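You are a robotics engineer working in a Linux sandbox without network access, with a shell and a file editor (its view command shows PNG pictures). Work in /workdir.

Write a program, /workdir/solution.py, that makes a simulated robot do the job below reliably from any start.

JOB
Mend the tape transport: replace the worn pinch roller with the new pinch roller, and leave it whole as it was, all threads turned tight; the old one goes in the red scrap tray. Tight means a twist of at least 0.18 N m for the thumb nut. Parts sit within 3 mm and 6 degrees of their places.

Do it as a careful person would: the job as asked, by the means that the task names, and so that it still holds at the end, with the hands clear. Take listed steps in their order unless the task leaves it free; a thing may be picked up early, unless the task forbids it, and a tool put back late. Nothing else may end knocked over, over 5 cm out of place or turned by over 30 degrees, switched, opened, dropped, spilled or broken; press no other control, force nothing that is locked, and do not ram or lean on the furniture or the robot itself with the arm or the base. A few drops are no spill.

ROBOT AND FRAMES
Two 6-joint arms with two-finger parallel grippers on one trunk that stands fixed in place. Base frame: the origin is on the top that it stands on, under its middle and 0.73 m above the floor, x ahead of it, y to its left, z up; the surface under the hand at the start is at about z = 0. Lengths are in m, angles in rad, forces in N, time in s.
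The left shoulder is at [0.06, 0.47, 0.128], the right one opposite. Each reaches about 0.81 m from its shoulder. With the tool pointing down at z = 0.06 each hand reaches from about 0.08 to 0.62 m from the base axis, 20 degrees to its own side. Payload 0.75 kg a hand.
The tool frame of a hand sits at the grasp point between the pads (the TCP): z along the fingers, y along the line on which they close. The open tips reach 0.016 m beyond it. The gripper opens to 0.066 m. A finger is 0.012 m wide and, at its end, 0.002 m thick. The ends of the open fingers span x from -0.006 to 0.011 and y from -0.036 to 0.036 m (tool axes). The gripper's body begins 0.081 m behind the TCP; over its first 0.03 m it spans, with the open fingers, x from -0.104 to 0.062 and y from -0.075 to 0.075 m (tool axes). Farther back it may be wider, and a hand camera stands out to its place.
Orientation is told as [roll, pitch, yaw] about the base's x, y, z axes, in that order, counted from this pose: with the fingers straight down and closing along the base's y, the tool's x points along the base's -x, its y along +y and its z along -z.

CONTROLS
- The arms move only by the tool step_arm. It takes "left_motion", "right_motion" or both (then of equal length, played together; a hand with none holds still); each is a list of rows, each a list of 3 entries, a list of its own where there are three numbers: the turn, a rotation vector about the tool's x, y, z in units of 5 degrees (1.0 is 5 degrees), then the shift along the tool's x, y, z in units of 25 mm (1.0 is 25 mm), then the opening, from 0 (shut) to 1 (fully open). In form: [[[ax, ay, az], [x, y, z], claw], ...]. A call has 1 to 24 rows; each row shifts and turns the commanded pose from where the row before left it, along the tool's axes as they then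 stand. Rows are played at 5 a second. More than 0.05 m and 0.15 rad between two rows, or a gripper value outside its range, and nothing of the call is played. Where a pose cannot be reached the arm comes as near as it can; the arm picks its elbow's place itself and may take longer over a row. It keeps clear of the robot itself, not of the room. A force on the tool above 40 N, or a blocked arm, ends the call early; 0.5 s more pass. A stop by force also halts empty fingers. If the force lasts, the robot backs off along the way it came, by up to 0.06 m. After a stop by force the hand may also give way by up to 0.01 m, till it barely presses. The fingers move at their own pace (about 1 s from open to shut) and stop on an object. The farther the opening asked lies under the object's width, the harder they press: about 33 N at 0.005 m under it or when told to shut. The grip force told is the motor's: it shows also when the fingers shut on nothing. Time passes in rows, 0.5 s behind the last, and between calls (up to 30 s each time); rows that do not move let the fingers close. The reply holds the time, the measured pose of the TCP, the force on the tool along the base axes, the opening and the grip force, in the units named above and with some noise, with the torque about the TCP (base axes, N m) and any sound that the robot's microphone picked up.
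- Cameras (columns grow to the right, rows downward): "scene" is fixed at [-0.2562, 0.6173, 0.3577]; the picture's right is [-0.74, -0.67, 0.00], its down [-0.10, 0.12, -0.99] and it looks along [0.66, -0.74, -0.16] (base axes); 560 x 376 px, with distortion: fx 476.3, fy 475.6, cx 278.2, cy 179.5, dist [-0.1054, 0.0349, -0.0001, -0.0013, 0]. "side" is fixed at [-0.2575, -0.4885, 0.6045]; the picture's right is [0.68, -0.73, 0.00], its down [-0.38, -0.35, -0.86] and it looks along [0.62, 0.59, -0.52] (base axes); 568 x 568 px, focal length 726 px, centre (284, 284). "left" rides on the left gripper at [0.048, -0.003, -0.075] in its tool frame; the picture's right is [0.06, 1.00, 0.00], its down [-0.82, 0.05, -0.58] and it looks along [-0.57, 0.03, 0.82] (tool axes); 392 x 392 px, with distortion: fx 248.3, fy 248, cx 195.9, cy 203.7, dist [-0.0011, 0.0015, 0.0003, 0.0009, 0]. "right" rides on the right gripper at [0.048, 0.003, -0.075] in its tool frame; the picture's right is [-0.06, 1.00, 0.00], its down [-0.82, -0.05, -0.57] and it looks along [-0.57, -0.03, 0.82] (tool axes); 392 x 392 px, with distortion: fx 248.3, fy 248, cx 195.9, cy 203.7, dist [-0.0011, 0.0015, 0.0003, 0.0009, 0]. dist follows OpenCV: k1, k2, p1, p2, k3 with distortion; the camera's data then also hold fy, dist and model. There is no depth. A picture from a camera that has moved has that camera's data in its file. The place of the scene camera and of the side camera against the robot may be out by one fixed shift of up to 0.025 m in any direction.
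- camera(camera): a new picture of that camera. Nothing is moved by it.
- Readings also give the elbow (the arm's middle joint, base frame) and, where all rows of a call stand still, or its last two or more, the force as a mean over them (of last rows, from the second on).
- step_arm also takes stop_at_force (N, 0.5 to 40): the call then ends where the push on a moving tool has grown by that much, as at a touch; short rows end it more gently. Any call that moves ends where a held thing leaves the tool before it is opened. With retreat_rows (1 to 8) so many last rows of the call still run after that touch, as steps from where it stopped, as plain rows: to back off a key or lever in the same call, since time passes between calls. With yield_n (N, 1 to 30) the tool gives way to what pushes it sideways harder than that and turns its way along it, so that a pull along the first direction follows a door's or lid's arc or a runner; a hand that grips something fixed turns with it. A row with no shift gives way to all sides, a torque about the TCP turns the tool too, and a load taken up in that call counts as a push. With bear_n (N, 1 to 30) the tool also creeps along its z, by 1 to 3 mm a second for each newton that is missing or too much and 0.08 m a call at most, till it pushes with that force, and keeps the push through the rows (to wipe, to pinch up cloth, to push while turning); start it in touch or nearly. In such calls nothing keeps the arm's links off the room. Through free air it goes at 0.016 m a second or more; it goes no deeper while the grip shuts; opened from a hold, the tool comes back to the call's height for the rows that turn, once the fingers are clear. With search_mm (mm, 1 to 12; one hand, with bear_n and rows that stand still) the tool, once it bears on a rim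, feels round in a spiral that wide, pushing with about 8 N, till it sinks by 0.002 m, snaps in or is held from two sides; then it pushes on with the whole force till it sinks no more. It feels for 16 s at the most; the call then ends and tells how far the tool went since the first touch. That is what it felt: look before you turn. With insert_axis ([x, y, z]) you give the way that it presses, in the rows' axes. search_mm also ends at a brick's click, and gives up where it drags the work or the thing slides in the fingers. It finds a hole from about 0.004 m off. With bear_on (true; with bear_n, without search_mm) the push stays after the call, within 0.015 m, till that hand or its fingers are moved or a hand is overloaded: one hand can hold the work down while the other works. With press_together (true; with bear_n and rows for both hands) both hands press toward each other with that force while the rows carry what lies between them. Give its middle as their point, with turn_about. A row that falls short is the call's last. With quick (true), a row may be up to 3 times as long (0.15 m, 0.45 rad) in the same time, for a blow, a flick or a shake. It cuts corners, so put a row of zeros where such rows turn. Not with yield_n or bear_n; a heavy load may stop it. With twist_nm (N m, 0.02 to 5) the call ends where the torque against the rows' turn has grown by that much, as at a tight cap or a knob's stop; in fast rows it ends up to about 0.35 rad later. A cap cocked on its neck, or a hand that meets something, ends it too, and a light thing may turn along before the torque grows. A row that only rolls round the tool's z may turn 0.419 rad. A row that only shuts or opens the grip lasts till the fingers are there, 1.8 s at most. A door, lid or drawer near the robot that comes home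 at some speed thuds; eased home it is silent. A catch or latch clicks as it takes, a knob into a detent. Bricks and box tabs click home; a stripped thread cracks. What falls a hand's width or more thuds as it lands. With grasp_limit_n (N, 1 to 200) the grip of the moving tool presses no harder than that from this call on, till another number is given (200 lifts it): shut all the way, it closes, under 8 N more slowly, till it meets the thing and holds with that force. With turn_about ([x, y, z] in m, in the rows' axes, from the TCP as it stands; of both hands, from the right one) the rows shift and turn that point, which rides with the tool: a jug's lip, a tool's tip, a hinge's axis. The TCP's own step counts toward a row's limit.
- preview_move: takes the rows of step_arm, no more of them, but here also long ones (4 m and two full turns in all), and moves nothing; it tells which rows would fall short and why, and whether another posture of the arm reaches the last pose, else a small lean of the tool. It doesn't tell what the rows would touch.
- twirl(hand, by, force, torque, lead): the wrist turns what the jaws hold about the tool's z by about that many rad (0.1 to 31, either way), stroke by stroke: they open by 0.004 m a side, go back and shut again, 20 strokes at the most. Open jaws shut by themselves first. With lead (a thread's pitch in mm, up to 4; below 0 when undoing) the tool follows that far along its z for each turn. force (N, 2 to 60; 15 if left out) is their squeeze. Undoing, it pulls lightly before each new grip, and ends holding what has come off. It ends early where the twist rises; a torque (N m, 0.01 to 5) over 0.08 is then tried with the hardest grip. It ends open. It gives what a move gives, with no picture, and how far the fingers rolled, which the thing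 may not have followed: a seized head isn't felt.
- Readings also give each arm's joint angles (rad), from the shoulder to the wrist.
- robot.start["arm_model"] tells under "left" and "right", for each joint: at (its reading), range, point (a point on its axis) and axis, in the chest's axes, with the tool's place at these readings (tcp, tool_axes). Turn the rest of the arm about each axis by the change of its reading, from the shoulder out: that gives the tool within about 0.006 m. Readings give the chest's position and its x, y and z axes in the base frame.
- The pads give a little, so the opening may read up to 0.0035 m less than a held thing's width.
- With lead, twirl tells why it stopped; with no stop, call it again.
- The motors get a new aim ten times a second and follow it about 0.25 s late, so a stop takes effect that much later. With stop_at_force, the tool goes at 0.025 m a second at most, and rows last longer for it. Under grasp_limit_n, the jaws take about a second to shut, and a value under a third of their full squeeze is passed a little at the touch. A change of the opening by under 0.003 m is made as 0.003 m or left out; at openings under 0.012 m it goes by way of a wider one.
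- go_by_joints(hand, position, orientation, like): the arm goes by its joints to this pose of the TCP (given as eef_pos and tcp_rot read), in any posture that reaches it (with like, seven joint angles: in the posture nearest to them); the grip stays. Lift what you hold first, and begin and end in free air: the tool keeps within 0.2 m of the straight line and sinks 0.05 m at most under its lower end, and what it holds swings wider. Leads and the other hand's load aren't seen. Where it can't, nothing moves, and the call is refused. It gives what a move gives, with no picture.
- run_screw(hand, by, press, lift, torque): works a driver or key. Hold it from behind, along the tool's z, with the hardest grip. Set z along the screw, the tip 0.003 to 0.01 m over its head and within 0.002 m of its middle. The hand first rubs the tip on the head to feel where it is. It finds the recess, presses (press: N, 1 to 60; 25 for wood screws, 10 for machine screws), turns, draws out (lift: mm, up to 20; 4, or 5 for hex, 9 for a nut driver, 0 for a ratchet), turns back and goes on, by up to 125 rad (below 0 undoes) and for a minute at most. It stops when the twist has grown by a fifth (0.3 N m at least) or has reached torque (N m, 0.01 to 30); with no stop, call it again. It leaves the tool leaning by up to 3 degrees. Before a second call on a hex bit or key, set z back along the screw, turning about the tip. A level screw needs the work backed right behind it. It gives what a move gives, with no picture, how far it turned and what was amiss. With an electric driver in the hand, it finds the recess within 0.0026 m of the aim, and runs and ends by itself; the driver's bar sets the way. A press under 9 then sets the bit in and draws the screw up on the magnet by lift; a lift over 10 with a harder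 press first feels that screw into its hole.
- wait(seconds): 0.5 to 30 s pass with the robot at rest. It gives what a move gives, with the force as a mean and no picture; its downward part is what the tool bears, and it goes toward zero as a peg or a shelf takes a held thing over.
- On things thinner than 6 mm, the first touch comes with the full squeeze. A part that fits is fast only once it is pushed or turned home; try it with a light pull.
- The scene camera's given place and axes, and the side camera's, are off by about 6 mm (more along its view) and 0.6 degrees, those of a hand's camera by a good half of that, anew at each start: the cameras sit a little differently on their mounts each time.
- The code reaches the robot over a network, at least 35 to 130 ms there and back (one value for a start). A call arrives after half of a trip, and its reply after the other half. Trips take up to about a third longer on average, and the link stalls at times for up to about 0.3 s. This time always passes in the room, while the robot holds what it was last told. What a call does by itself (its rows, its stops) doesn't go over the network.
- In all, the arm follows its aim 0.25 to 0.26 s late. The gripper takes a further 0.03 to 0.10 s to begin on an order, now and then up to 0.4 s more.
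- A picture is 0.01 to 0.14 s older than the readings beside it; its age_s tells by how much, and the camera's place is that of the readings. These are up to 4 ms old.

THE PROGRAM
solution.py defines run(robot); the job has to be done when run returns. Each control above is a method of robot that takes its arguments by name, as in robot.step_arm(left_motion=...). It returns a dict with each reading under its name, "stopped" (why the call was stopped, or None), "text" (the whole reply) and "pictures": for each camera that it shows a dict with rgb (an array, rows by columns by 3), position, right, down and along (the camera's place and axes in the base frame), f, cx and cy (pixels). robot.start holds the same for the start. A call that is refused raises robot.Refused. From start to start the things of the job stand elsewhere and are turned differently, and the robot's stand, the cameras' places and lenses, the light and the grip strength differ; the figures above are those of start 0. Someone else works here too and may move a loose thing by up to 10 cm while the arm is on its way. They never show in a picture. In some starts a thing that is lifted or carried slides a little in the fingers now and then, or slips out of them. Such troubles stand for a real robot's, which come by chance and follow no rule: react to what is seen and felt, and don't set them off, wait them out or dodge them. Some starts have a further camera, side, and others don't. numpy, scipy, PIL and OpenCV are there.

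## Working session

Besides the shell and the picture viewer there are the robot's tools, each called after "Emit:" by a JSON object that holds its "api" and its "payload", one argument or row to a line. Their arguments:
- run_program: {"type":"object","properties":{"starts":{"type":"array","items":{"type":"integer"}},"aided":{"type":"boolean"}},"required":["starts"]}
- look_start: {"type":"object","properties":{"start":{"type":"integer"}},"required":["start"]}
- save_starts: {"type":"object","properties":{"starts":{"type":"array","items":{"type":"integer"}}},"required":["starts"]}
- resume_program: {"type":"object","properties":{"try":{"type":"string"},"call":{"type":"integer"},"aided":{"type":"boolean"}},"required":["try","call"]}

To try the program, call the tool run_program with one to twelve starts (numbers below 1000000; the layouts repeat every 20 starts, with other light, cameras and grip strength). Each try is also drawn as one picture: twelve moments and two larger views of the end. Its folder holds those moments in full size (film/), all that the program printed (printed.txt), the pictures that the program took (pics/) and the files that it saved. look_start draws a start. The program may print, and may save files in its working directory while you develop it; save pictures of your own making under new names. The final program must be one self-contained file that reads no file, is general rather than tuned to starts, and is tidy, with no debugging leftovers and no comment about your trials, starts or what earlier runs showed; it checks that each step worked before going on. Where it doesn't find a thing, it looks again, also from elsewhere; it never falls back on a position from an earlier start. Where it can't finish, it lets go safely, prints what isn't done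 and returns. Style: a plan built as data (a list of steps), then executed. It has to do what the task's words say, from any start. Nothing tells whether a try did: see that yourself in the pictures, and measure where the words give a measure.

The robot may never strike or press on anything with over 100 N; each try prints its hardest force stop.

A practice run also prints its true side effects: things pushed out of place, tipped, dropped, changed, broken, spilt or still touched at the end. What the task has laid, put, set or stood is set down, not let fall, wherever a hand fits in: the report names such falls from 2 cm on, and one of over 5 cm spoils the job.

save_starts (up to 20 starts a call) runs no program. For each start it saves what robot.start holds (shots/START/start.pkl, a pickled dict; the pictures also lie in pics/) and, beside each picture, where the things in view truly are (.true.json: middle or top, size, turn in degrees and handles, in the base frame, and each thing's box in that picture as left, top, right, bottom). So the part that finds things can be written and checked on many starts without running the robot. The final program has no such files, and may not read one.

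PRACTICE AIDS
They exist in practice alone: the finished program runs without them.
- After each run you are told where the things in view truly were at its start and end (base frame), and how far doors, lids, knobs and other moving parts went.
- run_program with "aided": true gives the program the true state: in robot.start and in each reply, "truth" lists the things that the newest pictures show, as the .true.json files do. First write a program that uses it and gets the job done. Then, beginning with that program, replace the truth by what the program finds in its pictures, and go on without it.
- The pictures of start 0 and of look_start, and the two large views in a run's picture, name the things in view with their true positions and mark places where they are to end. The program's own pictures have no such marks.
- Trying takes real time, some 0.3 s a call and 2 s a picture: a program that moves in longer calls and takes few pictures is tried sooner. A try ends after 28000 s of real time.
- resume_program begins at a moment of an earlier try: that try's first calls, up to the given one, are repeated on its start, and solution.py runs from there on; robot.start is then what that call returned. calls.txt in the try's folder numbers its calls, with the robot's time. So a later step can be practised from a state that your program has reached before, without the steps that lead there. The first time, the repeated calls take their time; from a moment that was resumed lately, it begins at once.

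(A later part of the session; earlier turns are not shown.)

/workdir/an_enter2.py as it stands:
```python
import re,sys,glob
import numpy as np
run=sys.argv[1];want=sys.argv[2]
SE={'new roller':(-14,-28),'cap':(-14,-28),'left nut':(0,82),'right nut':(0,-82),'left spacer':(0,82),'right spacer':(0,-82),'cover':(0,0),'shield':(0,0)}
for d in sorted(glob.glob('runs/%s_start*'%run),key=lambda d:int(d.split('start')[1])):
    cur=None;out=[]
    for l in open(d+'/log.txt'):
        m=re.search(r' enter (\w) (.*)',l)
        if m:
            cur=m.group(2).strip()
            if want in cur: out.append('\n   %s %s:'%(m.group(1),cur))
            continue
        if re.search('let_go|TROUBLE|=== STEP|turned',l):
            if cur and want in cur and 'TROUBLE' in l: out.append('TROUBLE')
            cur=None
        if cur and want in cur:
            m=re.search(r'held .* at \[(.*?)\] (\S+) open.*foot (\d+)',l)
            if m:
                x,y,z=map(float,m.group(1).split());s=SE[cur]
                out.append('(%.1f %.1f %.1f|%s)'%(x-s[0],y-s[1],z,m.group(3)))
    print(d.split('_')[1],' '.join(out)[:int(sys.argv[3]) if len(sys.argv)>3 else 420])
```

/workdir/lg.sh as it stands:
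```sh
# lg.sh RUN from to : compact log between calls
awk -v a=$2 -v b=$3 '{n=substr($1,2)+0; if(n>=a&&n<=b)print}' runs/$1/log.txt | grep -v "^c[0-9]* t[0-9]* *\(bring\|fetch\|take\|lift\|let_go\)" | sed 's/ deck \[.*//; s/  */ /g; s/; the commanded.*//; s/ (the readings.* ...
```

```bash
cd /workdir; ls runs/015_start20 | grep -v state_; du -sh runs/015_start20; sh lg.sh 015_start20 745 800 | cut -c1-160 | head -60
```

```text
calls.txt
film
film.png
job_used.py
log.txt
log_00.pkl
log_01.pkl
log_02.pkl
log_03.pkl
pics
printed.txt
solution.py
146M	runs/015_start20
c748 look l sup 0.90 b11 d49/56 tool [-124.3 138.4 28.2] w0.95
c752 close_on L left nut
c753 touch tool [-126.4 139.3 28.1] F 3.5 -4.8 0.6 open 26.1
c755 look l sup 0.92 b22 d56/63 tool [-126.4 140.4 53.1] w0.96
c755 held left nut sup 1.00/44 local [ 2.8 -0. 18.7] tilt 0.1 at [-129.3 140.5 34.4] 0.6 open 26.1 (207 232 foot 34 yaw -75 tilt 1)
c755 enter L left nut
c756 !! stopped in row 6: the held thing left the tool
c756 write_off left nut
c756 TROUBLE the left nut slipped out of the fingers
c756 recover .
c757 touch tool [-127.2 139.5 139.9] F -1.3 0.9 -1.7 open 11.9
c759 look l sup 1.00 b38 d49/49 tool [-127. 140. 178.1] w0.96
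c759 spot left nut
c759 look_closely L left nut
c761 look l sup 0.92 b38 d34/40 tool [-129.4 139.8 87.3] w2.28
c761 accept left nut [(0.85, 60), (0.83, 59), (0.7, 64)] [245.2 255.9 8.1] up 1.00 board (239 257 foot 9 yaw -27 tilt 180)
c761 confirm left nut
c761 look_closely L left nut
c763 look l sup 1.00 b27 d33/33 tool [-97.1 165.2 87.6] w2.14
c763 accept left nut [(0.83, 75), (0.82, 74), (0.78, 70)] [245.2 256.3 25. ] up -1.00 board (239 257 foot 9 yaw -27 tilt 180)
c763 look_closely L left nut 1.6
c766 look l sup 0.91 b12 d29/33 tool [-97.4 165.1 83.4] w-2.60
c766 accept left nut [(0.72, 65)] [246.1 257.1 25. ] up -1.00 board (239 257 foot 9 yaw -27 tilt 180)
c766 spot left nut .
c766 look_closely L left nut
c769 look l sup 1.00 b26 d33/33 tool [-95.2 165.8 84.6] w2.13
c769 accept left nut [(0.82, 74)] [245.2 256.3 24.9] up -1.00 board (239 257 foot 9 yaw -27 tilt 180)
c769 surround L left nut
c773 look l sup 0.88 b12 d10/13 tool [-93.4 166.5 53.8] w-2.57
c773 accept left nut False [(0.61, 52)] [245.3 256.3 24.8] up -1.00 board (239 257 foot 9 yaw -27 tilt 180)
c773 accept left nut [(0.62, 53)] [246.6 257.1 24.5] up -1.00 board (239 257 foot 9 yaw -27 tilt 180)
c776 look l sup 0.73 b6 d2/5 tool [-90.9 169.7 28.3] w-2.61
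c779 close_on L left nut
c780 touch tool [-91.9 169.5 29.1] F 5.1 -2.3 0.2 open 26.7
c782 look l sup 0.88 b7 d7/9 tool [-91.4 171.1 53.5] w-2.57
c782 held left nut sup 0.84/62 local [-1.7 -0.1 8.1] tilt 130.3 at [-97.5 167.5 49.2] 2.8 open 26.7 (238 258 foot 34 yaw -27 tilt 180)
c782 park L left nut
c782 set_down L left nut .
c786 look l sup 1.00 b8 d16/16 tool [-121.4 149.9 45.4] w0.91
c786 held left nut sup 0.79/62 local [-1.7 -0.1 8.1] tilt 130.3 at [-123.1 146.8 38. ] 87.6 open 26.7 (209 232 foot 15 yaw 153 tilt 95)
c787 touch tool [-122.2 148.7 33.1] F 1.5 1.2 13.0 open 26.7
c788 touch tool [-122.4 148.8 32.7] F 2.8 -1.0 4.2 open 39.6
c789 spot left nut
c789 look_closely L left nut
c791 look l sup 0.95 b39 d39/43 tool [-127.1 136.1 90.9] w2.29
c791 accept left nut [(0.93, 75), (0.93, 75), (0.93, 75)] [221.5 239.3 22.6] up 0.00 board (210 232 foot 3 yaw 150 tilt 90)
c791 confirm left nut
c791 look_closely L left nut
c793 look l sup 0.95 b38 d36/40 tool [-124.4 142.9 92.4] w2.27
c793 accept left nut [(0.94, 76), (0.94, 76), (0.93, 75)] [221.5 239.2 22.6] up 0.00 board (210 232 foot 3 yaw 150 tilt 90)
c793 look_closely L left nut 1.6
c796 look l sup 1.00 b15 d12/12 tool [-123.6 140.8 92.8] w-2.47
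c796 accept left nut [(0.87, 74)] [221.1 239. 22.4] up 0.00 board (210 232 foot 3 yaw 150 tilt 90)
c796 spot left nut .
c796 look_closely L left nut
c799 look l sup 0.91 b38 d35/42 tool [-126.3 139.8 92.8] w2.27
c799 accept left nut [(0.93, 75)] [221.4 239.3 22.4] up 0.00 board (210 232 foot 3 yaw 150 tilt 90)
c799 surround L left nut
```

```bash
cd /workdir; python3 an_enter2.py 015 roller 300 | tr -d '\n' | sed 's/start/\n/g; s/  */ /g; s/|[0-9]*)/)/g'; echo; for w in cap shield cover nut spacer; do python3 an_enter2.py 015 $w 600 | grep -v '^start' | sed 's/|[0-9]*)/)/g' | cut -c1-150; done
```

```text
20 L new roller: (1.0 1.5 86.0) (1.7 -0.7 79.3) (0.2 -0.2 60.0) (0.6 -0.6 47.9)
21 L new roller: (1.3 0.1 87.5) (-0.5 -1.5 76.4) (-0.1 1.1 65.0) (1.1 0.6 76.9) (1.0 -0.7 65.0) (1.0 -1.7 76.7) (1.7 0.6 64.8) (2.9 -0.9 75.9) (0.9 -1.7 75.4) (-0.2 0.6 58.7) (-0.4 -0.1 48.5)
22 R new roller: (1.5 -0.9 90.0) (-0.3 0.7 77.6) (-0.1 1.8 64.2) (1.0 4.1 80.2) (0.2 0.0 76.0) (-0.3 -0.1 56.4) (0.7 0.5 47.5)
23 
26 L new roller: (-1.4 2.0 86.7) (1.0 -1.2 76.1) (1.1 -0.3 63.7) (0.7 0.0 60.1) (0.7 -0.4 47.7)
28 L new roller: (-1.2 1.3 88.1) (-0.6 -2.0 77.8) (-0.3 0.4 60.4) (0.1 -0.2 48.0)
29 L new roller: (1.0 0.3 87.0) (1.0 -1.2 76.9) (0.1 0.1 58.2) (0.5 -0.7 48.0)
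31 
33 L new roller: (0.0 0.1 85.6) (0.3 -0.6 79.8) (1.1 -0.7 64.4) (1.8 -1.6 78.8) (1.0 -0.9 64.3) (1.7 -1.7 78.4) (0.3 1.4 64.3) (0.8 -0.9 79.0) (-0.9 1.5 64.3) (-0.6 -0.1 80.0) (0.9 -2.2 78.3) (0.8 -1.0 64.4) (1.5 -1.9 76.3) (-0.5 1.8 64.4) (0.3 1.8 76.1)
36 L new roller: (-0.8 -0.6 87.8) (1.8 -1.1 77.9) (-0.1 1.8 64.5) (0.4 0.6 80.7) (0.8 -2.3 76.5) (0.1 0.7 57.5) (0.3 -0.6 48.3)
37 L new roller: (-0.4 -0.9 89.3) (0.5 -2.5 79.4) (0.2 0.6 65.4) (1.7 -1.1 77.8) (-0.9 0.9 65.5) (-0.6 -0.7 78.2) (0.9 0.2 79.4) (-0.2 0.0 61.0) (0.2 0.1 48.8)
38 
   L cap: (0.8 -0.5 89.3) (-2.7 -2.1 78.4) (1.1 -0.3 79.4) (0.6 -2.5 71.2) (0.5 -3.5 78.2) (0.2 -0.2 80.6) (-1.4 1.4 71.3) (-1.3 1.9 75.1) (1.3 -0.3 7
   L cap: (-0.3 0.0 85.4) (0.9 -1.4 79.9) (-0.7 0.7 72.0) (-0.5 0.1 68.4) (0.0 0.4 75.3) (2.0 -2.3 73.5) (2.4 -3.0 73.5) (2.5 -3.4 75.0) (1.6 0.5 75.5
   L cap: (-2.0 -0.7 89.3) (2.3 -0.8 79.5) (0.0 -0.8 79.0) (0.8 -0.6 69.9) (-0.5 -0.3 68.0) (0.0 -0.8 77.9) (0.8 -0.6 73.1) (0.8 -0.6 73.2) (1.0 -0.9 
   L cap: (0.8 0.5 88.8) (-2.7 -3.3 79.4) (0.4 -0.4 79.2) (-0.4 0.5 69.1) (-0.5 0.8 68.1) (-0.5 -0.8 79.0) (0.5 -1.1 71.3) (0.9 -1.7 78.9) (0.6 -0.2 7
   L cap: (1.0 -0.1 91.3) (1.2 -1.5 77.5) (-0.7 0.1 70.7) (-1.4 0.5 72.8) (0.4 -0.4 65.5)
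   L cap: (-1.1 -1.0 87.6) (0.0 -1.1 79.2) (0.0 0.3 66.3)
   L cap: (0.8 0.0 88.8) (-0.5 -1.0 79.7) (-0.1 0.1 66.1)
   L cap: (-0.7 0.6 88.8) (-2.4 -1.2 75.6) (-0.3 0.7 73.0) (-0.2 -0.3 65.5)
   L shield: (-0.1 -0.2 140.1) (1.4 -0.2 128.7) (0.2 0.8 115.4) (0.5 0.3 98.3) (0.8 -0.0 82.2)
   L shield: (1.1 -1.0 141.5) (-1.2 7.6 127.7) (-0.9 0.4 129.6) (0.2 -7.1 117.8) (0.9 -5.7 115.4) TROUBLE 
   L shield: (-0.5 -0.1 140.1) (-1.3 -1.2 128.1) (-1.8 0.1 121.5) (-2.5 0.5 125.6) (0.2 -1.7 115.7) (-0.5 -1.9 100.2) (-0.3 -0.9 84.8) (0.1 -0.5 80.8)
   L shield: (0.4 -1.8 140.3) (1.0 0.4 129.7) (-0.1 2.0 115.0) (-0.3 0.4 100.7) (0.1 0.2 85.8) (-0.5 0.1 80.9)
   L shield: (0.4 2.0 138.3) (0.3 -0.0 129.0) (-0.4 0.4 113.7) (0.3 -0.6 100.3) (-0.0 -0.1 82.9)
   L shield: (-1.3 -0.2 141.8) (0.1 0.5 129.2) (-0.2 1.6 114.3) (-0.3 -0.0 101.0) (-0.0 0.6 86.1) (0.5 -0.0 80.9)
   L shield: (-0.3 1.4 140.7) (0.2 -0.4 127.8) (-0.3 0.0 112.8) (0.5 -0.3 95.3) (0.6 -0.7 81.1)
   L shield: (-0.4 -0.1 139.6) (0.3 -0.5 128.8) (0.4 -0.8 114.8) (0.5 -0.8 109.1) (0.6 -0.7 108.6) (-0.2 -0.5 92.9) (0.3 -0.9 81.2)
   L shield: (8.0 7.3 147.0) (-0.6 2.7 128.9) (-0.6 1.3 115.2) (-0.9 1.7 98.2) (-0.2 1.3 81.9)
   L cover: (0.6 -1.2 138.2) (0.8 2.6 129.2) (0.9 -0.8 115.8) (0.6 -1.0 108.8) (0.5 -0.9 99.3)
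   L cover: (-1.8 2.1 140.9) (0.5 1.2 127.7) (0.3 2.3 122.1) (-0.1 2.7 130.5) (0.5 -0.6 115.7) (-0.1 -0.4 101.4)
   L cover: (1.0 1.4 139.6) (1.1 -0.8 129.2) (1.0 -1.1 121.4) (1.9 -2.3 125.8) (0.0 -2.4 122.0) (0.2 -3.2 125.1) (0.4 -0.7 127.0) (0.2 0.4 112.5) (0.5
   L cover: (0.1 1.0 140.2) (-0.3 0.4 127.1) (0.7 -1.5 122.1) (0.3 -0.6 127.5) (-0.9 0.4 118.3) (-0.9 0.3 117.9) (-0.8 0.6 102.7) (-0.7 0.5 99.1)
   L cover: (-0.1 1.6 141.7) (-0.6 0.5 126.2) (0.7 -0.9 114.2) (0.6 -0.1 99.0)
   L cover: (-0.9 -0.9 137.9) (1.2 0.9 130.2) (0.3 0.1 117.1) (-0.4 0.6 100.3)
   L cover: (1.5 1.0 138.6) (-0.5 -1.5 128.6) (-1.0 1.2 114.9) (0.5 -0.8 103.4) (0.6 -0.8 99.0)
   L right nut: (-0.6 -2.3 145.2) (0.6 0.9 123.6) (0.2 1.4 122.0) (1.1 1.8 127.1) (-1.5 -0.3 124.9) (-0.1 -0.8 121.4) (1.2 -2.1 124.4) (1.4 0.2 126.4)
   L left nut: TROUBLE
   L right nut: (0.8 -0.9 140.6) (-0.7 -0.6 129.5) (1.2 -1.7 122.1) (1.6 -1.4 128.8) (0.5 0.1 129.6) (0.6 -2.5 122.2) (0.5 -3.4 125.9) (0.3 0.3 126.9)
   L left nut: (-0.1 0.9 138.9) (-0.8 -2.9 130.9) (-0.6 0.3 131.4) (0.5 0.4 116.8)
   L right nut: (-0.1 0.8 142.3) (-1.2 0.6 127.6) (-1.2 1.0 122.5) (-1.0 0.3 130.2) (0.4 -0.2 118.2) 
   L left nut: (-1.1 -0.9 140.4) (0.3 0.2 128.5) (0.5 0.1 118.7)
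   L right nut: (1.1 -1.1 141.7) (1.0 0.2 130.0) (-0.6 0.1 117.1) 
   L left nut: (1.1 0.0 141.2) (0.5 -1.0 129.5) (1.8 -1.1 122.2) (1.3 -1.4 128.0) (0.2 0.1 117.2)
   L right nut: (0.5 -0.6 138.2) (0.0 0.2 129.7) (0.3 0.0 117.1) 
   L left nut: (0.6 0.9 138.6) (0.2 0.0 130.7) (0.4 0.3 117.0)
   L right nut: (0.8 0.5 141.2) (-1.6 -0.4 127.5) (-0.0 0.7 117.0) 
   L left nut: (1.1 1.1 139.9) (-1.0 0.2 129.8) (-0.0 0.1 116.8)
   L right spacer: (1.1 -0.7 140.7) (-0.6 -1.0 129.4) (-0.4 -0.4 121.8) (-0.0 0.5 132.2) (-0.0 -0.7 122.2) (0.1 -0.7 128.1) (0.6 -1.3 122.1) (0.9 -0.6
   L left spacer: (-0.5 -1.3 141.3) (1.1 0.8 130.1) (2.6 -2.0 121.5) (2.8 -1.0 128.8) (-0.5 0.4 130.8) (-1.2 -2.2 121.2) (-2.2 -2.8 129.7) (0.9 0.2 12
   R right spacer: (0.9 1.7 142.8) (-0.0 -0.1 126.8) (0.2 -0.9 112.4) (0.8 0.2 97.6) (0.6 0.1 84.2) 
   L left spacer: (1.2 -0.6 142.8) (-0.5 0.1 128.9) (0.8 0.7 115.0) (0.7 -0.1 98.5) (0.5 0.2 83.6)
   L right spacer: (0.0 0.1 140.0) (-0.1 -0.8 129.3) (-1.5 1.2 121.6) (-2.1 0.6 132.9) (1.2 -1.0 126.5) (1.8 -1.7 122.0) (2.7 -2.1 125.5) (0.7 1.8 124
   L left spacer: (-0.6 -2.2 139.3) (1.0 0.6 130.6) (-0.4 0.9 121.2) (-0.6 0.6 130.0) (1.0 -1.1 120.9) (1.5 -1.1 120.8) (2.2 -1.3 128.6|129
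   L right spacer: (0.6 0.7 144.5) (-0.6 0.1 124.3) (-0.7 -0.6 120.8) (-0.5 -0.7 120.7) (-0.7 -0.4 127.7) (0.5 -0.3 116.6) (0.4 0.4 100.1) (0.2 -0.1 8
   L left spacer: (0.5 2.5 140.3) (-0.9 -0.5 128.6) (1.3 -1.9 120.9) (1.4 -1.9 120.7) (1.6 -1.8 128.0) (-0.1 0.2 128.7) (-1.0 0.4 120.5) (-1.1 0.6 120
   L right spacer: (1.6 -0.2 140.8) (0.9 -0.9 128.8) (1.4 0.2 114.4) (1.4 -0.5 98.8) (1.0 -0.3 84.0) 
   L left spacer: (0.3 -0.6 141.1) (1.0 -0.9 128.9) (1.6 -0.7 114.3) (1.5 -0.7 106.0) (2.0 -0.4 89.3) (1.2 -0.5 84.2)
   L right spacer: (0.8 1.1 139.9) (0.9 -0.4 129.0) (-0.6 -0.4 121.7) (-0.7 -0.4 125.3) (-0.8 -0.7 121.6) (-1.5 -0.7 129.4) (1.0 0.7 131.7) (0.8 0.7 1
   L left spacer: (-0.8 0.2 138.2) (-0.1 -0.9 130.4) (0.3 0.0 114.8) (1.3 -0.4 96.3) (0.8 -0.3 84.5)
   L right spacer: (-0.6 0.1 139.8) (-0.6 -0.5 128.6) (0.8 0.7 116.1) (0.6 -0.3 101.9) (0.5 0.5 87.9) 
   L left spacer: (0.5 -1.6 138.7) (-0.4 0.4 130.2) (0.7 1.1 120.6) (0.9 1.1 117.7) (0.8 -0.1 101.6) (0.7 -0.4 86.2)
   L right spacer: (0.5 0.3 140.2) (-0.2 0.6 128.9) (1.4 -0.9 121.6) (1.2 0.0 129.4) (0.7 -1.7 121.9) (0.5 -1.6 126.9) (1.0 1.5 113.8) (1.3 0.2 108.4)
   L left spacer: (-1.0 0.7 140.2) (0.8 -1.2 129.5) (0.8 0.0 115.0) (0.4 0.2 99.5) (0.4 -0.1 84.7)
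```

```bash
cd /workdir; ls; wc -l src/*.py; cat src/a_geometry.py
```

```text
__pycache__
an1.py
an2.py
an3.py
an4.py
an5.py
an6.py
an7.py
an8.py
an_enter.py
an_enter2.py
an_slide.py
build.sh
core.py
data
dev.py
dump.py
ed.py
exp006.py
fake.py
harness.py
inject.py
job.py
lg.sh
mont.py
pic.py
pics
rect.py
replay.py
runs
shots
sim.py
solution.py
src
src013
src014
start0
t.sh
t_calib.py
t_cap.py
t_col.py
t_data.py
t_dbg.py
t_find.py
t_hand.py
t_replay.py
t_show.py
t_v1.py
t_v2.py
tools.py
v
viewfit.py
vis0.py
  222 src/a_geometry.py
  213 src/b_vision.py
  274 src/c_arm.py
  359 src/d_world.py
  774 src/e_job.py
 1842 total
"""Replaces the pinch roller of a tape transport, guided by the two hand cameras.

The transport, its parts and the board are models of boxes and discs, fitted to the edges in the
pictures. The same fits correct the arms' readings. The job itself is the list PLAN at the end.
"""

from itertools import chain, islice, product

import cv2
import numpy as np
from scipy.linalg import block_diag
from scipy.ndimage import maximum_filter
from scipy.signal import fftconvolve
from scipy.spatial.transform import Rotation


class Trouble(Exception):
    """A step did not work."""


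# ---------------------------------------------------------------- poses

DOWN = np.diag([-1.0, 1.0, -1.0])
TURN = 2 * np.pi
AROUND = np.radians(np.arange(-180, 180, 15))
inv = np.linalg.inv
norm = np.linalg.norm


def turn(vector):
    return cv2.Rodrigues(np.asarray(vector, float))[0]


def turn_vector(matrix):
    return Rotation.from_matrix(matrix).as_rotvec()


def pose(position=(0, 0, 0), axes=np.eye(3)):
    result = np.eye(4)
    result[:3, :3], result[:3, 3] = axes, position
    return result


def level(x, y, z, yaw=0.0):
    return pose((x, y, z), turn((0, 0, yaw)))


def hand(x, y, z, yaw=0.0):
    """A tool pose with the fingers straight down."""
    return level(x, y, z, yaw) @ pose(axes=DOWN)


def pitched(angle):
    return pose(axes=turn((0, angle, 0)))


def yaw_of(frame):
    return np.arctan2(-frame[0, 1], frame[1, 1])


def tilt_of(frame):
    return np.arccos(min(1.0, abs(frame[2, 2])))


def wrapped(angle):
    return (angle + np.pi) % TURN - np.pi


def nudged(frame, change):
    """The frame shifted by change[:3] and turned about its origin by change[3:]."""
    return pose(frame[:3, 3] + change[:3], turn(change[3:]) @ frame[:3, :3])


def raised(frame, height):
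    return pose(frame[:3, 3] + (0, 0, height), frame[:3, :3])


def difference(goal, frame):
    return np.r_[goal[:3, 3] - frame[:3, 3], turn_vector(goal[:3, :3] @ frame[:3, :3].T)]


def carry(frame, points):
    return np.asarray(points) @ frame[:3, :3].T + frame[:3, 3]


def spread(shift, angle, frame=np.eye(4)):
    """Covariance of a pose from the deviations of its shifts and turns along the frame's axes."""
    axes = np.kron(np.eye(2), frame[:3, :3])
    return axes @ np.diag(np.r_[np.broadcast_to(shift, 3), np.broadcast_to(angle, 3)] ** 2) @ axes.T


# ---------------------------------------------------------------- shapes


class Box:
    def __init__(self, x, y, size_x, size_y, foot, top, step=0.005, drawn=True):
        self.low = np.array([x - size_x / 2, y - size_y / 2, foot])
        self.high = np.array([x + size_x / 2, y + size_y / 2, top])
        self.middle, self.radius = np.array([x, y]), np.hypot(size_x, size_y) / 2
        self.foot, self.top, self.step, self.drawn = foot, top, step, drawn

    def edges(self, eye):
        """Points and directions along the edges that face the eye. A side seen edge-on does not count."""
        margin = np.array([1, 1, 0]) * 0.014 * (eye[2] - self.top) ** 2 / (self.top - self.foot)
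        ends, facing = (self.low, self.high), (eye < self.low - margin, eye > self.high + margin)
        found = [np.zeros((0, 6))]
        for along, b, c in ((0, 1, 2), (1, 0, 2), (2, 0, 1)):
            count = max(1 if along == 2 else 5, int((self.high - self.low)[along] / self.step))
            for i, j in ((0, 0), (0, 1), (1, 0), (1, 1)):
                if facing[i][b] or facing[j][c]:
                    line = np.zeros((count, 6))
                    line[:, :3] = self.low + np.outer((np.arange(count) + 0.5) / count, self.high - self.low)
                    line[:, b], line[:, c], line[:, 3 + along] = ends[i][b], ends[j][c], 1
                    found.append(line)
        return np.vstack(found)

    def hides(self, eye, points):
        ray = points - eye + 1e-9
        a, b = (self.low - eye) / ray, (self.high - eye) / ray
        enter, leave = np.minimum(a, b).max(1), np.maximum(a, b).min(1)
        return (enter < leave) & (enter < 0.997) & (leave > 0)

    def distance(self, points):
        return np.maximum(self.low - points, points - self.high).max(1)


class Rim(Box):
    """The outside of an open box: it is seen, but things can be in it."""

    def distance(self, points):
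        return np.ones(len(points))

    def hides(self, eye, points):
        return np.zeros(len(points), bool)


class Disc:
    """An upright cylinder; rings are the radii of further circles on its ends."""

    def __init__(self, x, y, radius, foot, top, rings=(), drawn=True):
        self.middle, self.radius, self.foot, self.top = np.array([x, y]), radius, foot, top
        self.rings, self.drawn = rings, drawn

    def edges(self, eye):
        def circle(radius, z, angles):
            c, s = np.cos(angles), np.sin(angles)
            return np.c_[self.middle[0] + radius * c, self.middle[1] + radius * s, z + 0 * c, -s, c, 0 * c]

        def around(radius):
            return np.linspace(0, TURN, int(6 + 2200 * radius), endpoint=False)

        near, far = (self.top, self.foot) if eye[2] > self.foot else (self.foot, self.top)
        found = [circle(radius, near, around(radius)) for radius in (self.radius, *self.rings)]
        away = eye[:2] - self.middle
        if norm(away) > 1.2 * self.radius and self.top - self.foot > 0.002:
            toward, half = np.arctan2(away[1], away[0]), np.arccos(self.radius / norm(away))
            angles = around(self.radius) - np.pi
            found.append(circle(self.radius, far, toward + angles[np.abs(angles) < half]))
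            for z in np.arange(self.foot + 0.002, self.top - 0.001, 0.003):
                sides = circle(self.radius, z, toward + np.array([-half, half]))
                sides[:, 3:] = 0, 0, 1
                found.append(sides)
        return np.vstack(found)

    def hides(self, eye, points):
        ray, start = points - eye + 1e-9, eye[:2] - self.middle
        a, b = (ray[:, :2] ** 2).sum(1), ray[:, :2] @ start
        root = np.sqrt(np.maximum(b * b - a * (start @ start - (0.98 * self.radius) ** 2), 0))
        z0, z1 = (self.foot - eye[2]) / ray[:, 2], (self.top - eye[2]) / ray[:, 2]
        enter = np.maximum((-b - root) / a, np.minimum(z0, z1))
        leave = np.minimum((-b + root) / a, np.maximum(z0, z1))
        return (enter < leave) & (enter < 0.997) & (leave > 0)

    def distance(self, points):
        return np.max([norm(points[:, :2] - self.middle, axis=1) - self.radius,
                       self.foot - points[:, 2], points[:, 2] - self.top], 0)


class Body:
    """A rigid thing. It may ride on a carrier: the board, the deck or a hand.

    `tint` is how much redder, bluer and at most lighter than the board its top looks, as logarithms.
    It is `astray` while it has not been seen from close by since it fell or was moved.
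    """

    def __init__(self, name, shapes, tint=None):
        self.name, self.shapes, self.tint = name, shapes, tint
        self.radius, self.height = shapes[0].radius, max(shape.top for shape in shapes)
        self.face = next(shape for shape in shapes if shape.drawn)
        self.round = isinstance(self.face, Disc)
        self.centre = np.array([0, 0, (self.face.foot + self.face.top) / 2])
        self.carrier, self.local = None, np.eye(4)
        self.untouched, self.astray = True, False

    @property
    def frame(self):
        return self.local if self.carrier is None else self.carrier.frame @ self.local

    def put(self, frame, carrier=None):
        self.carrier, self.local = carrier, frame if carrier is None else inv(carrier.frame) @ frame

    def edges(self, eye, frame):
        eye = carry(inv(frame), eye)
        found = np.vstack([shape.edges(eye) for shape in self.shapes if shape.drawn])
        return np.c_[carry(frame, found[:, :3]), found[:, 3:] @ frame[:3, :3].T]

    def hides(self, eye, points, frame):
        back = inv(frame)
        eye, points = carry(back, eye), carry(back, points)
        return np.any([shape.hides(eye, points) for shape in self.shapes], 0)

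    def top_points(self, scales):
        """Points on the top face, along its outline shrunk by each scale."""
        rim = self.face.edges(np.array([0, 0, 1.0]))[:, :3]
        rim = rim[norm(rim[:, :2], axis=1) > 0.9 * self.radius] if self.round else rim
        return np.vstack([rim * (scale, scale, 1) for scale in scales])

    def distance(self, points):
        points = carry(inv(self.frame), points)
        return np.min([shape.distance(points) for shape in self.shapes], 0)
```

```bash
cd /workdir; cat src/b_vision.py
```

```text
# ---------------------------------------------------------------- pictures

TIP = 0.0164
STILL = spread(1e-6, 1e-6)


class Fingers(Body):
    """The edges near both fingertips, each with the dark finger on its left."""

    def __init__(self, opening):
        super().__init__("fingers", [Disc(0, 0, 0, 0, 0)])
        lines = []
        for side in (-1, 1):
            y = side * opening / 2
            for start, way, steps, sense in (
                    ((0.0086, y, TIP), (-1, 0, 0), np.linspace(0.002, 0.0075, 8), 1),
                    ((-0.00086, y, TIP), (-0.2255, side * 0.03, -1), np.linspace(0.002, 0.016, 10), 1),
                    ((0.0086, y + side * 0.0033, TIP), (0.253, side * 0.251, -1), np.linspace(0.002, 0.012, 10), -1)):
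                lines.append(np.c_[start + np.outer(steps, way), np.tile(way, (len(steps), 1)) * -side * sense])
        self.lines = np.vstack(lines)

    def edges(self, eye, frame):
        return self.lines


class Fit:
    """Poses fitted to a picture: the camera's first, then one for each group of bodies."""

    def __init__(self, frames, covariance, surprise, pixels, hits, owners):
        self.frames, self.covariance = frames, covariance
        self.pixels, self.hits, self.owners = pixels, hits, owners
        self.support = hits.sum() / max(len(hits), 1)
        self.merit = 2 * hits.sum() - len(hits) - surprise


class View:
    """One picture of a hand camera, whose pose in the base frame is `camera`."""

    def __init__(self, picture):
        self.rgb = picture["rgb"]
        self.image = cv2.GaussianBlur(self.rgb.astype(np.float32), (0, 0), 0.7)
        self.focal = np.array([picture["f"], picture.get("fy", picture["f"])])
        self.centre = np.array([picture["cx"], picture["cy"]])
        self.dist = np.array(picture.get("dist", np.zeros(5)), float)
        axes = np.array([picture["right"], picture["down"], picture["along"]]).T
        self.camera = pose(picture["position"], turn(turn_vector(axes)))
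        self.free = np.ones(self.rgb.shape[:2], bool)

    def project(self, points, camera=None):
        seen = carry(inv(self.camera if camera is None else camera), points)
        x, y = (seen[..., i] / np.maximum(seen[..., 2], 1e-3) for i in (0, 1))
        k1, k2, p1, p2, k3 = self.dist
        r2 = np.minimum(x * x + y * y, 4)
        gain = 1 + r2 * (k1 + r2 * (k2 + r2 * k3))
        pixels = np.stack([x * gain + 2 * p1 * x * y + p2 * (r2 + 2 * x * x),
                           y * gain + 2 * p2 * x * y + p1 * (r2 + 2 * y * y)], -1)
        return np.clip(self.centre + self.focal * pixels, -3000, 3000)

    def shows(self, pixels):
        height, width = self.free.shape
        u, v = pixels[..., 0], pixels[..., 1]
        inside = (u > 2) & (v > 2) & (u < width - 3) & (v < height - 3)
        return inside & self.free[np.where(inside, v, 0).astype(int), np.where(inside, u, 0).astype(int)]

    def sample(self, pixels):
        pixels = np.asarray(pixels, np.float32)
        return cv2.remap(self.image, pixels[..., 0], pixels[..., 1], cv2.INTER_LINEAR,
                         borderMode=cv2.BORDER_REPLICATE)

    def hide_fingers(self, mount, opening):
        covered = np.zeros(self.free.shape, np.uint8)
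        finger = [(0.0095, 0, TIP), (-0.001, 0, TIP), (0.009, 0.002, TIP), (-0.001, 0.002, TIP),
                  (-0.021, 0.001, -0.06), (-0.021, 0.022, -0.06), (0.023, 0.002, -0.04), (0.023, 0.017, -0.04)]
        knuckle = [(x, y, z) for x, z in ((0.02, -0.034), (0.033, -0.044), (0.03, -0.052), (0.0, -0.06))
                   for y in (0.002, 0.03)] + [(-0.015, 0.05, -0.068)]
        for side in (-1, 1):
            for corners in (finger, knuckle):
                outline = self.project((np.array(corners) + (0, opening / 2, 0)) * (1, side, 1), mount)
                cv2.fillConvexPoly(covered, cv2.convexHull(outline.astype(np.int32)), 1)
        self.free = cv2.dilate(covered, np.ones((7, 7))) == 0

    def crossings(self, pixels, normals, reach, dark_to_light=False):
        """Offsets and strengths of the colour steps along each normal."""
        offsets = np.arange(-reach - 1.5, reach + 1.6, 0.5)
        along = normals[:, ::-1] * (-1, 1)
        line = pixels[:, None] + offsets[:, None] * normals[:, None]
        profile = sum(self.sample(line + t * along[:, None]) for t in (-1.5, 0, 1.5)) / 3
        change = profile[:, 4:] - profile[:, :-4]
        grey = change.mean(2)
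        if dark_to_light:
            size = np.maximum(grey, 0)
        else:
            size = np.sqrt(grey ** 2 + 1.5 * ((change - grey[..., None]) ** 2).sum(2))
        before, here, after = size[:, :-2], size[:, 1:-1], size[:, 2:]
        strength = here / (2 * np.sqrt(profile[:, 3:-3].mean(2) + 6))
        strength *= (here >= before) & (here > after) & (strength > 0.3)
        fine = np.clip(0.25 * (before - after) / np.minimum(before - 2 * here + after, -1e-6), -0.5, 0.5)
        return offsets[3:-3] + fine, np.minimum(strength, 1.5)

    def outline(self, groups, others, frames):
        """The edges that the picture should show, and the number of the group that each belongs to."""
        eye = frames[0][:3, 3]
        placed = [(owner, body, frames[owner] @ inv(group[0].frame) @ body.frame)
                  for owner, group in enumerate(groups, 1) for body in group]
        edges = [body.edges(eye, frame) for _, body, frame in placed]
        owners = np.repeat([owner for owner, _, _ in placed], [len(found) for found in edges])
        edges = np.vstack(edges)
        seen = self.shows(self.project(edges[:, :3], frames[0]))
        for _, body, frame in placed + [(0, body, body.frame) for body in others]:
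            seen[seen] = ~body.hides(eye, edges[seen, :3], frame)
        return edges[seen], owners[seen]

    def align(self, groups, others, covariance, reaches, start=0.0, **options):
        """Shifts the camera and each group of bodies until their edges lie on the picture's."""
        def shifted():
            return [nudged(frame, change) for frame, change in zip(guess, drift.reshape(-1, 6))]

        guess = [self.camera] + [group[0].frame for group in groups]
        prior, drift = inv(covariance), np.zeros(len(covariance)) + start
        for reach in reaches:
            frames = shifted()
            edges, owners = self.outline(groups, others, frames)
            if len(edges) < 8:
                return Fit(guess, covariance, 0, np.zeros((0, 2)), np.zeros(0, bool), np.zeros(0, int))
            points = edges[:, :3]
            pixels = self.project(points, frames[0])
            along = self.project(points + 1e-5 * edges[:, 3:], frames[0]) - pixels
            normals = along[:, ::-1] * (1, -1) / (norm(along, axis=1, keepdims=True) + 1e-12)
            offsets, strength = self.crossings(pixels, normals, reach, **options)
            pull = np.stack([((self.project(points + 1e-5 * e, frames[0]) - pixels) * normals).sum(1) / 1e-5
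                             for e in np.eye(3)], 1)
            signs = [-1] + [(owners == i)[:, None] for i in range(1, len(frames))]
            slope = np.hstack([sign * np.c_[pull, np.cross(points - frame[:3, 3], pull)]
                               for sign, frame in zip(signs, frames)])
            change = np.zeros(len(drift))
            for scale in np.geomspace(0.6 * reach, max(0.7, reach / 6), 6):
                weights = strength * np.exp(-0.5 * ((offsets - (slope @ change)[:, None]) / scale) ** 2)
                total = weights.sum(1)
                aim = (weights * offsets).sum(1) / (total + 1e-9)
                trust = total / (total + 0.15) / max(scale, 1.2) ** 2
                information = slope.T @ (trust[:, None] * slope) + prior
                change = np.linalg.solve(information, slope.T @ (trust * aim) - prior @ drift)
            drift = drift + change
        return Fit(shifted(), inv(information), drift @ prior @ drift,
                   pixels + normals * (slope @ change)[:, None], total > 0.2, owners)

    def search(self, groups, others, covariance, tries, reaches=(12, 7, 4, 3), **options):
        """The best of several fits that begin at poses scattered about the guess."""
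        scatter = np.random.default_rng(0).multivariate_normal(np.zeros(len(covariance)), covariance, tries)
        fits = [self.align(groups, others, covariance, (4, 3), **options)]
        fits += [self.align(groups, others, covariance, reaches, start * (i > 0), **options)
                 for i, start in enumerate(scatter)]
        return max(fits, key=lambda fit: fit.merit)

    def locate(self, body, others, doubt, tries=1, reaches=(7, 4, 3)):
        """Fits one body while the camera stays."""
        return self.search([[body]], others, block_diag(STILL, doubt), tries, reaches)

    def edge_map(self, pixels, blur):
        """The edges on a grid of pixels, as complex numbers at twice their normals' angles."""
        image = self.sample(pixels)
        change = np.gradient(image, axis=0) + 1j * np.gradient(image, axis=1)
        grey = change.mean(2)
        field = grey ** 2 + 1.5 * ((change - grey[..., None]) ** 2).sum(2)
        strength = np.clip(np.sqrt(np.abs(field) / (image.mean(2) + 6)) - 0.15, 0, 0.6)
        field *= strength * self.shows(pixels) / (np.abs(field) + 1e-9)
        return cv2.GaussianBlur(field.real, (0, 0), blur) + 1j * cv2.GaussianBlur(field.imag, (0, 0), blur)

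    def sweep(self, faces, centre, span, yaws, cell, blur):
        """Places (x, y, yaw) near the centre where the top faces, as (shape, height), match; best first."""
        axis = np.arange(-span, span, cell)
        grid = np.stack(np.meshgrid(centre[0] + axis, centre[1] + axis, indexing="ij"), -1)
        scores = np.zeros((len(yaws), len(axis), len(axis)))
        for shape, height in faces:
            field = self.edge_map(self.project(np.dstack([grid, np.full(grid.shape[:2], height)])), blur)
            rim = shape.edges(np.r_[shape.middle, 1.0])
            half = int(norm(rim[:, :2], axis=1).max() / cell) + 2
            for score, yaw in zip(scores, yaws):
                spots, ways = (np.exp(1j * yaw) * (rim[:, i] + 1j * rim[:, i + 1]) for i in (0, 3))
                stencil = np.zeros((2 * half + 1, 2 * half + 1), complex)
                cells = [half - np.round(part / cell).astype(int) for part in (spots.real, spots.imag)]
                np.add.at(stencil, tuple(cells), -np.conj(ways) ** 2)
                score += fftconvolve(field, stencil, "same").real
        peaks = np.argwhere((scores == maximum_filter(scores, (3, 9, 9))) & (scores > 0.25 * scores.max()))
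        peaks = peaks[np.argsort(-scores[tuple(peaks.T)])]
        return [(*grid[i, j], yaws[k]) for k, i, j in peaks[:40]]

    def scan(self, body, frames, span):
        """Shifts each pose on the level, within the span, to where the body's outline matches. Best first."""
        eye, size = self.camera[:3, 3], self.free.shape[::-1]
        field = self.edge_map(np.dstack(np.indices(size)), 1.2)
        axis = np.arange(-span, span, 0.002)
        shifts = np.stack(np.meshgrid(axis, axis, 0.0), -1).reshape(-1, 3)
        found = []
        for frame in frames:
            edges = body.edges(eye, frame)
            edges = edges[~body.hides(eye, edges[:, :3], frame)]
            points = edges[:, :3]
            ways = (self.project(points + 1e-5 * edges[:, 3:]) - self.project(points)) @ (1, 1j)
            u, v = np.clip(self.project(points + shifts[:, None]).round(), 0, np.subtract(size, 1)).astype(int).T
            scores = (-np.exp(-2j * np.angle(ways)) @ field[u, v]).real / np.sqrt(len(points))
            found.append((scores.max(), nudged(frame, np.r_[shifts[scores.argmax()], 0, 0, 0])))
        return [frame for score, frame in sorted(found, key=lambda pair: -pair[0]) if score > 0]

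    def colour(self, points, others):
        """Median colour of those points that can be seen, or None."""
        pixels = self.project(points)
        seen = self.shows(pixels)
        for body in others:
            seen &= ~body.hides(self.camera[:3, 3], points, body.frame)
        return np.median(self.sample(pixels[seen][None])[0], 0) if seen.sum() > 5 else None
```

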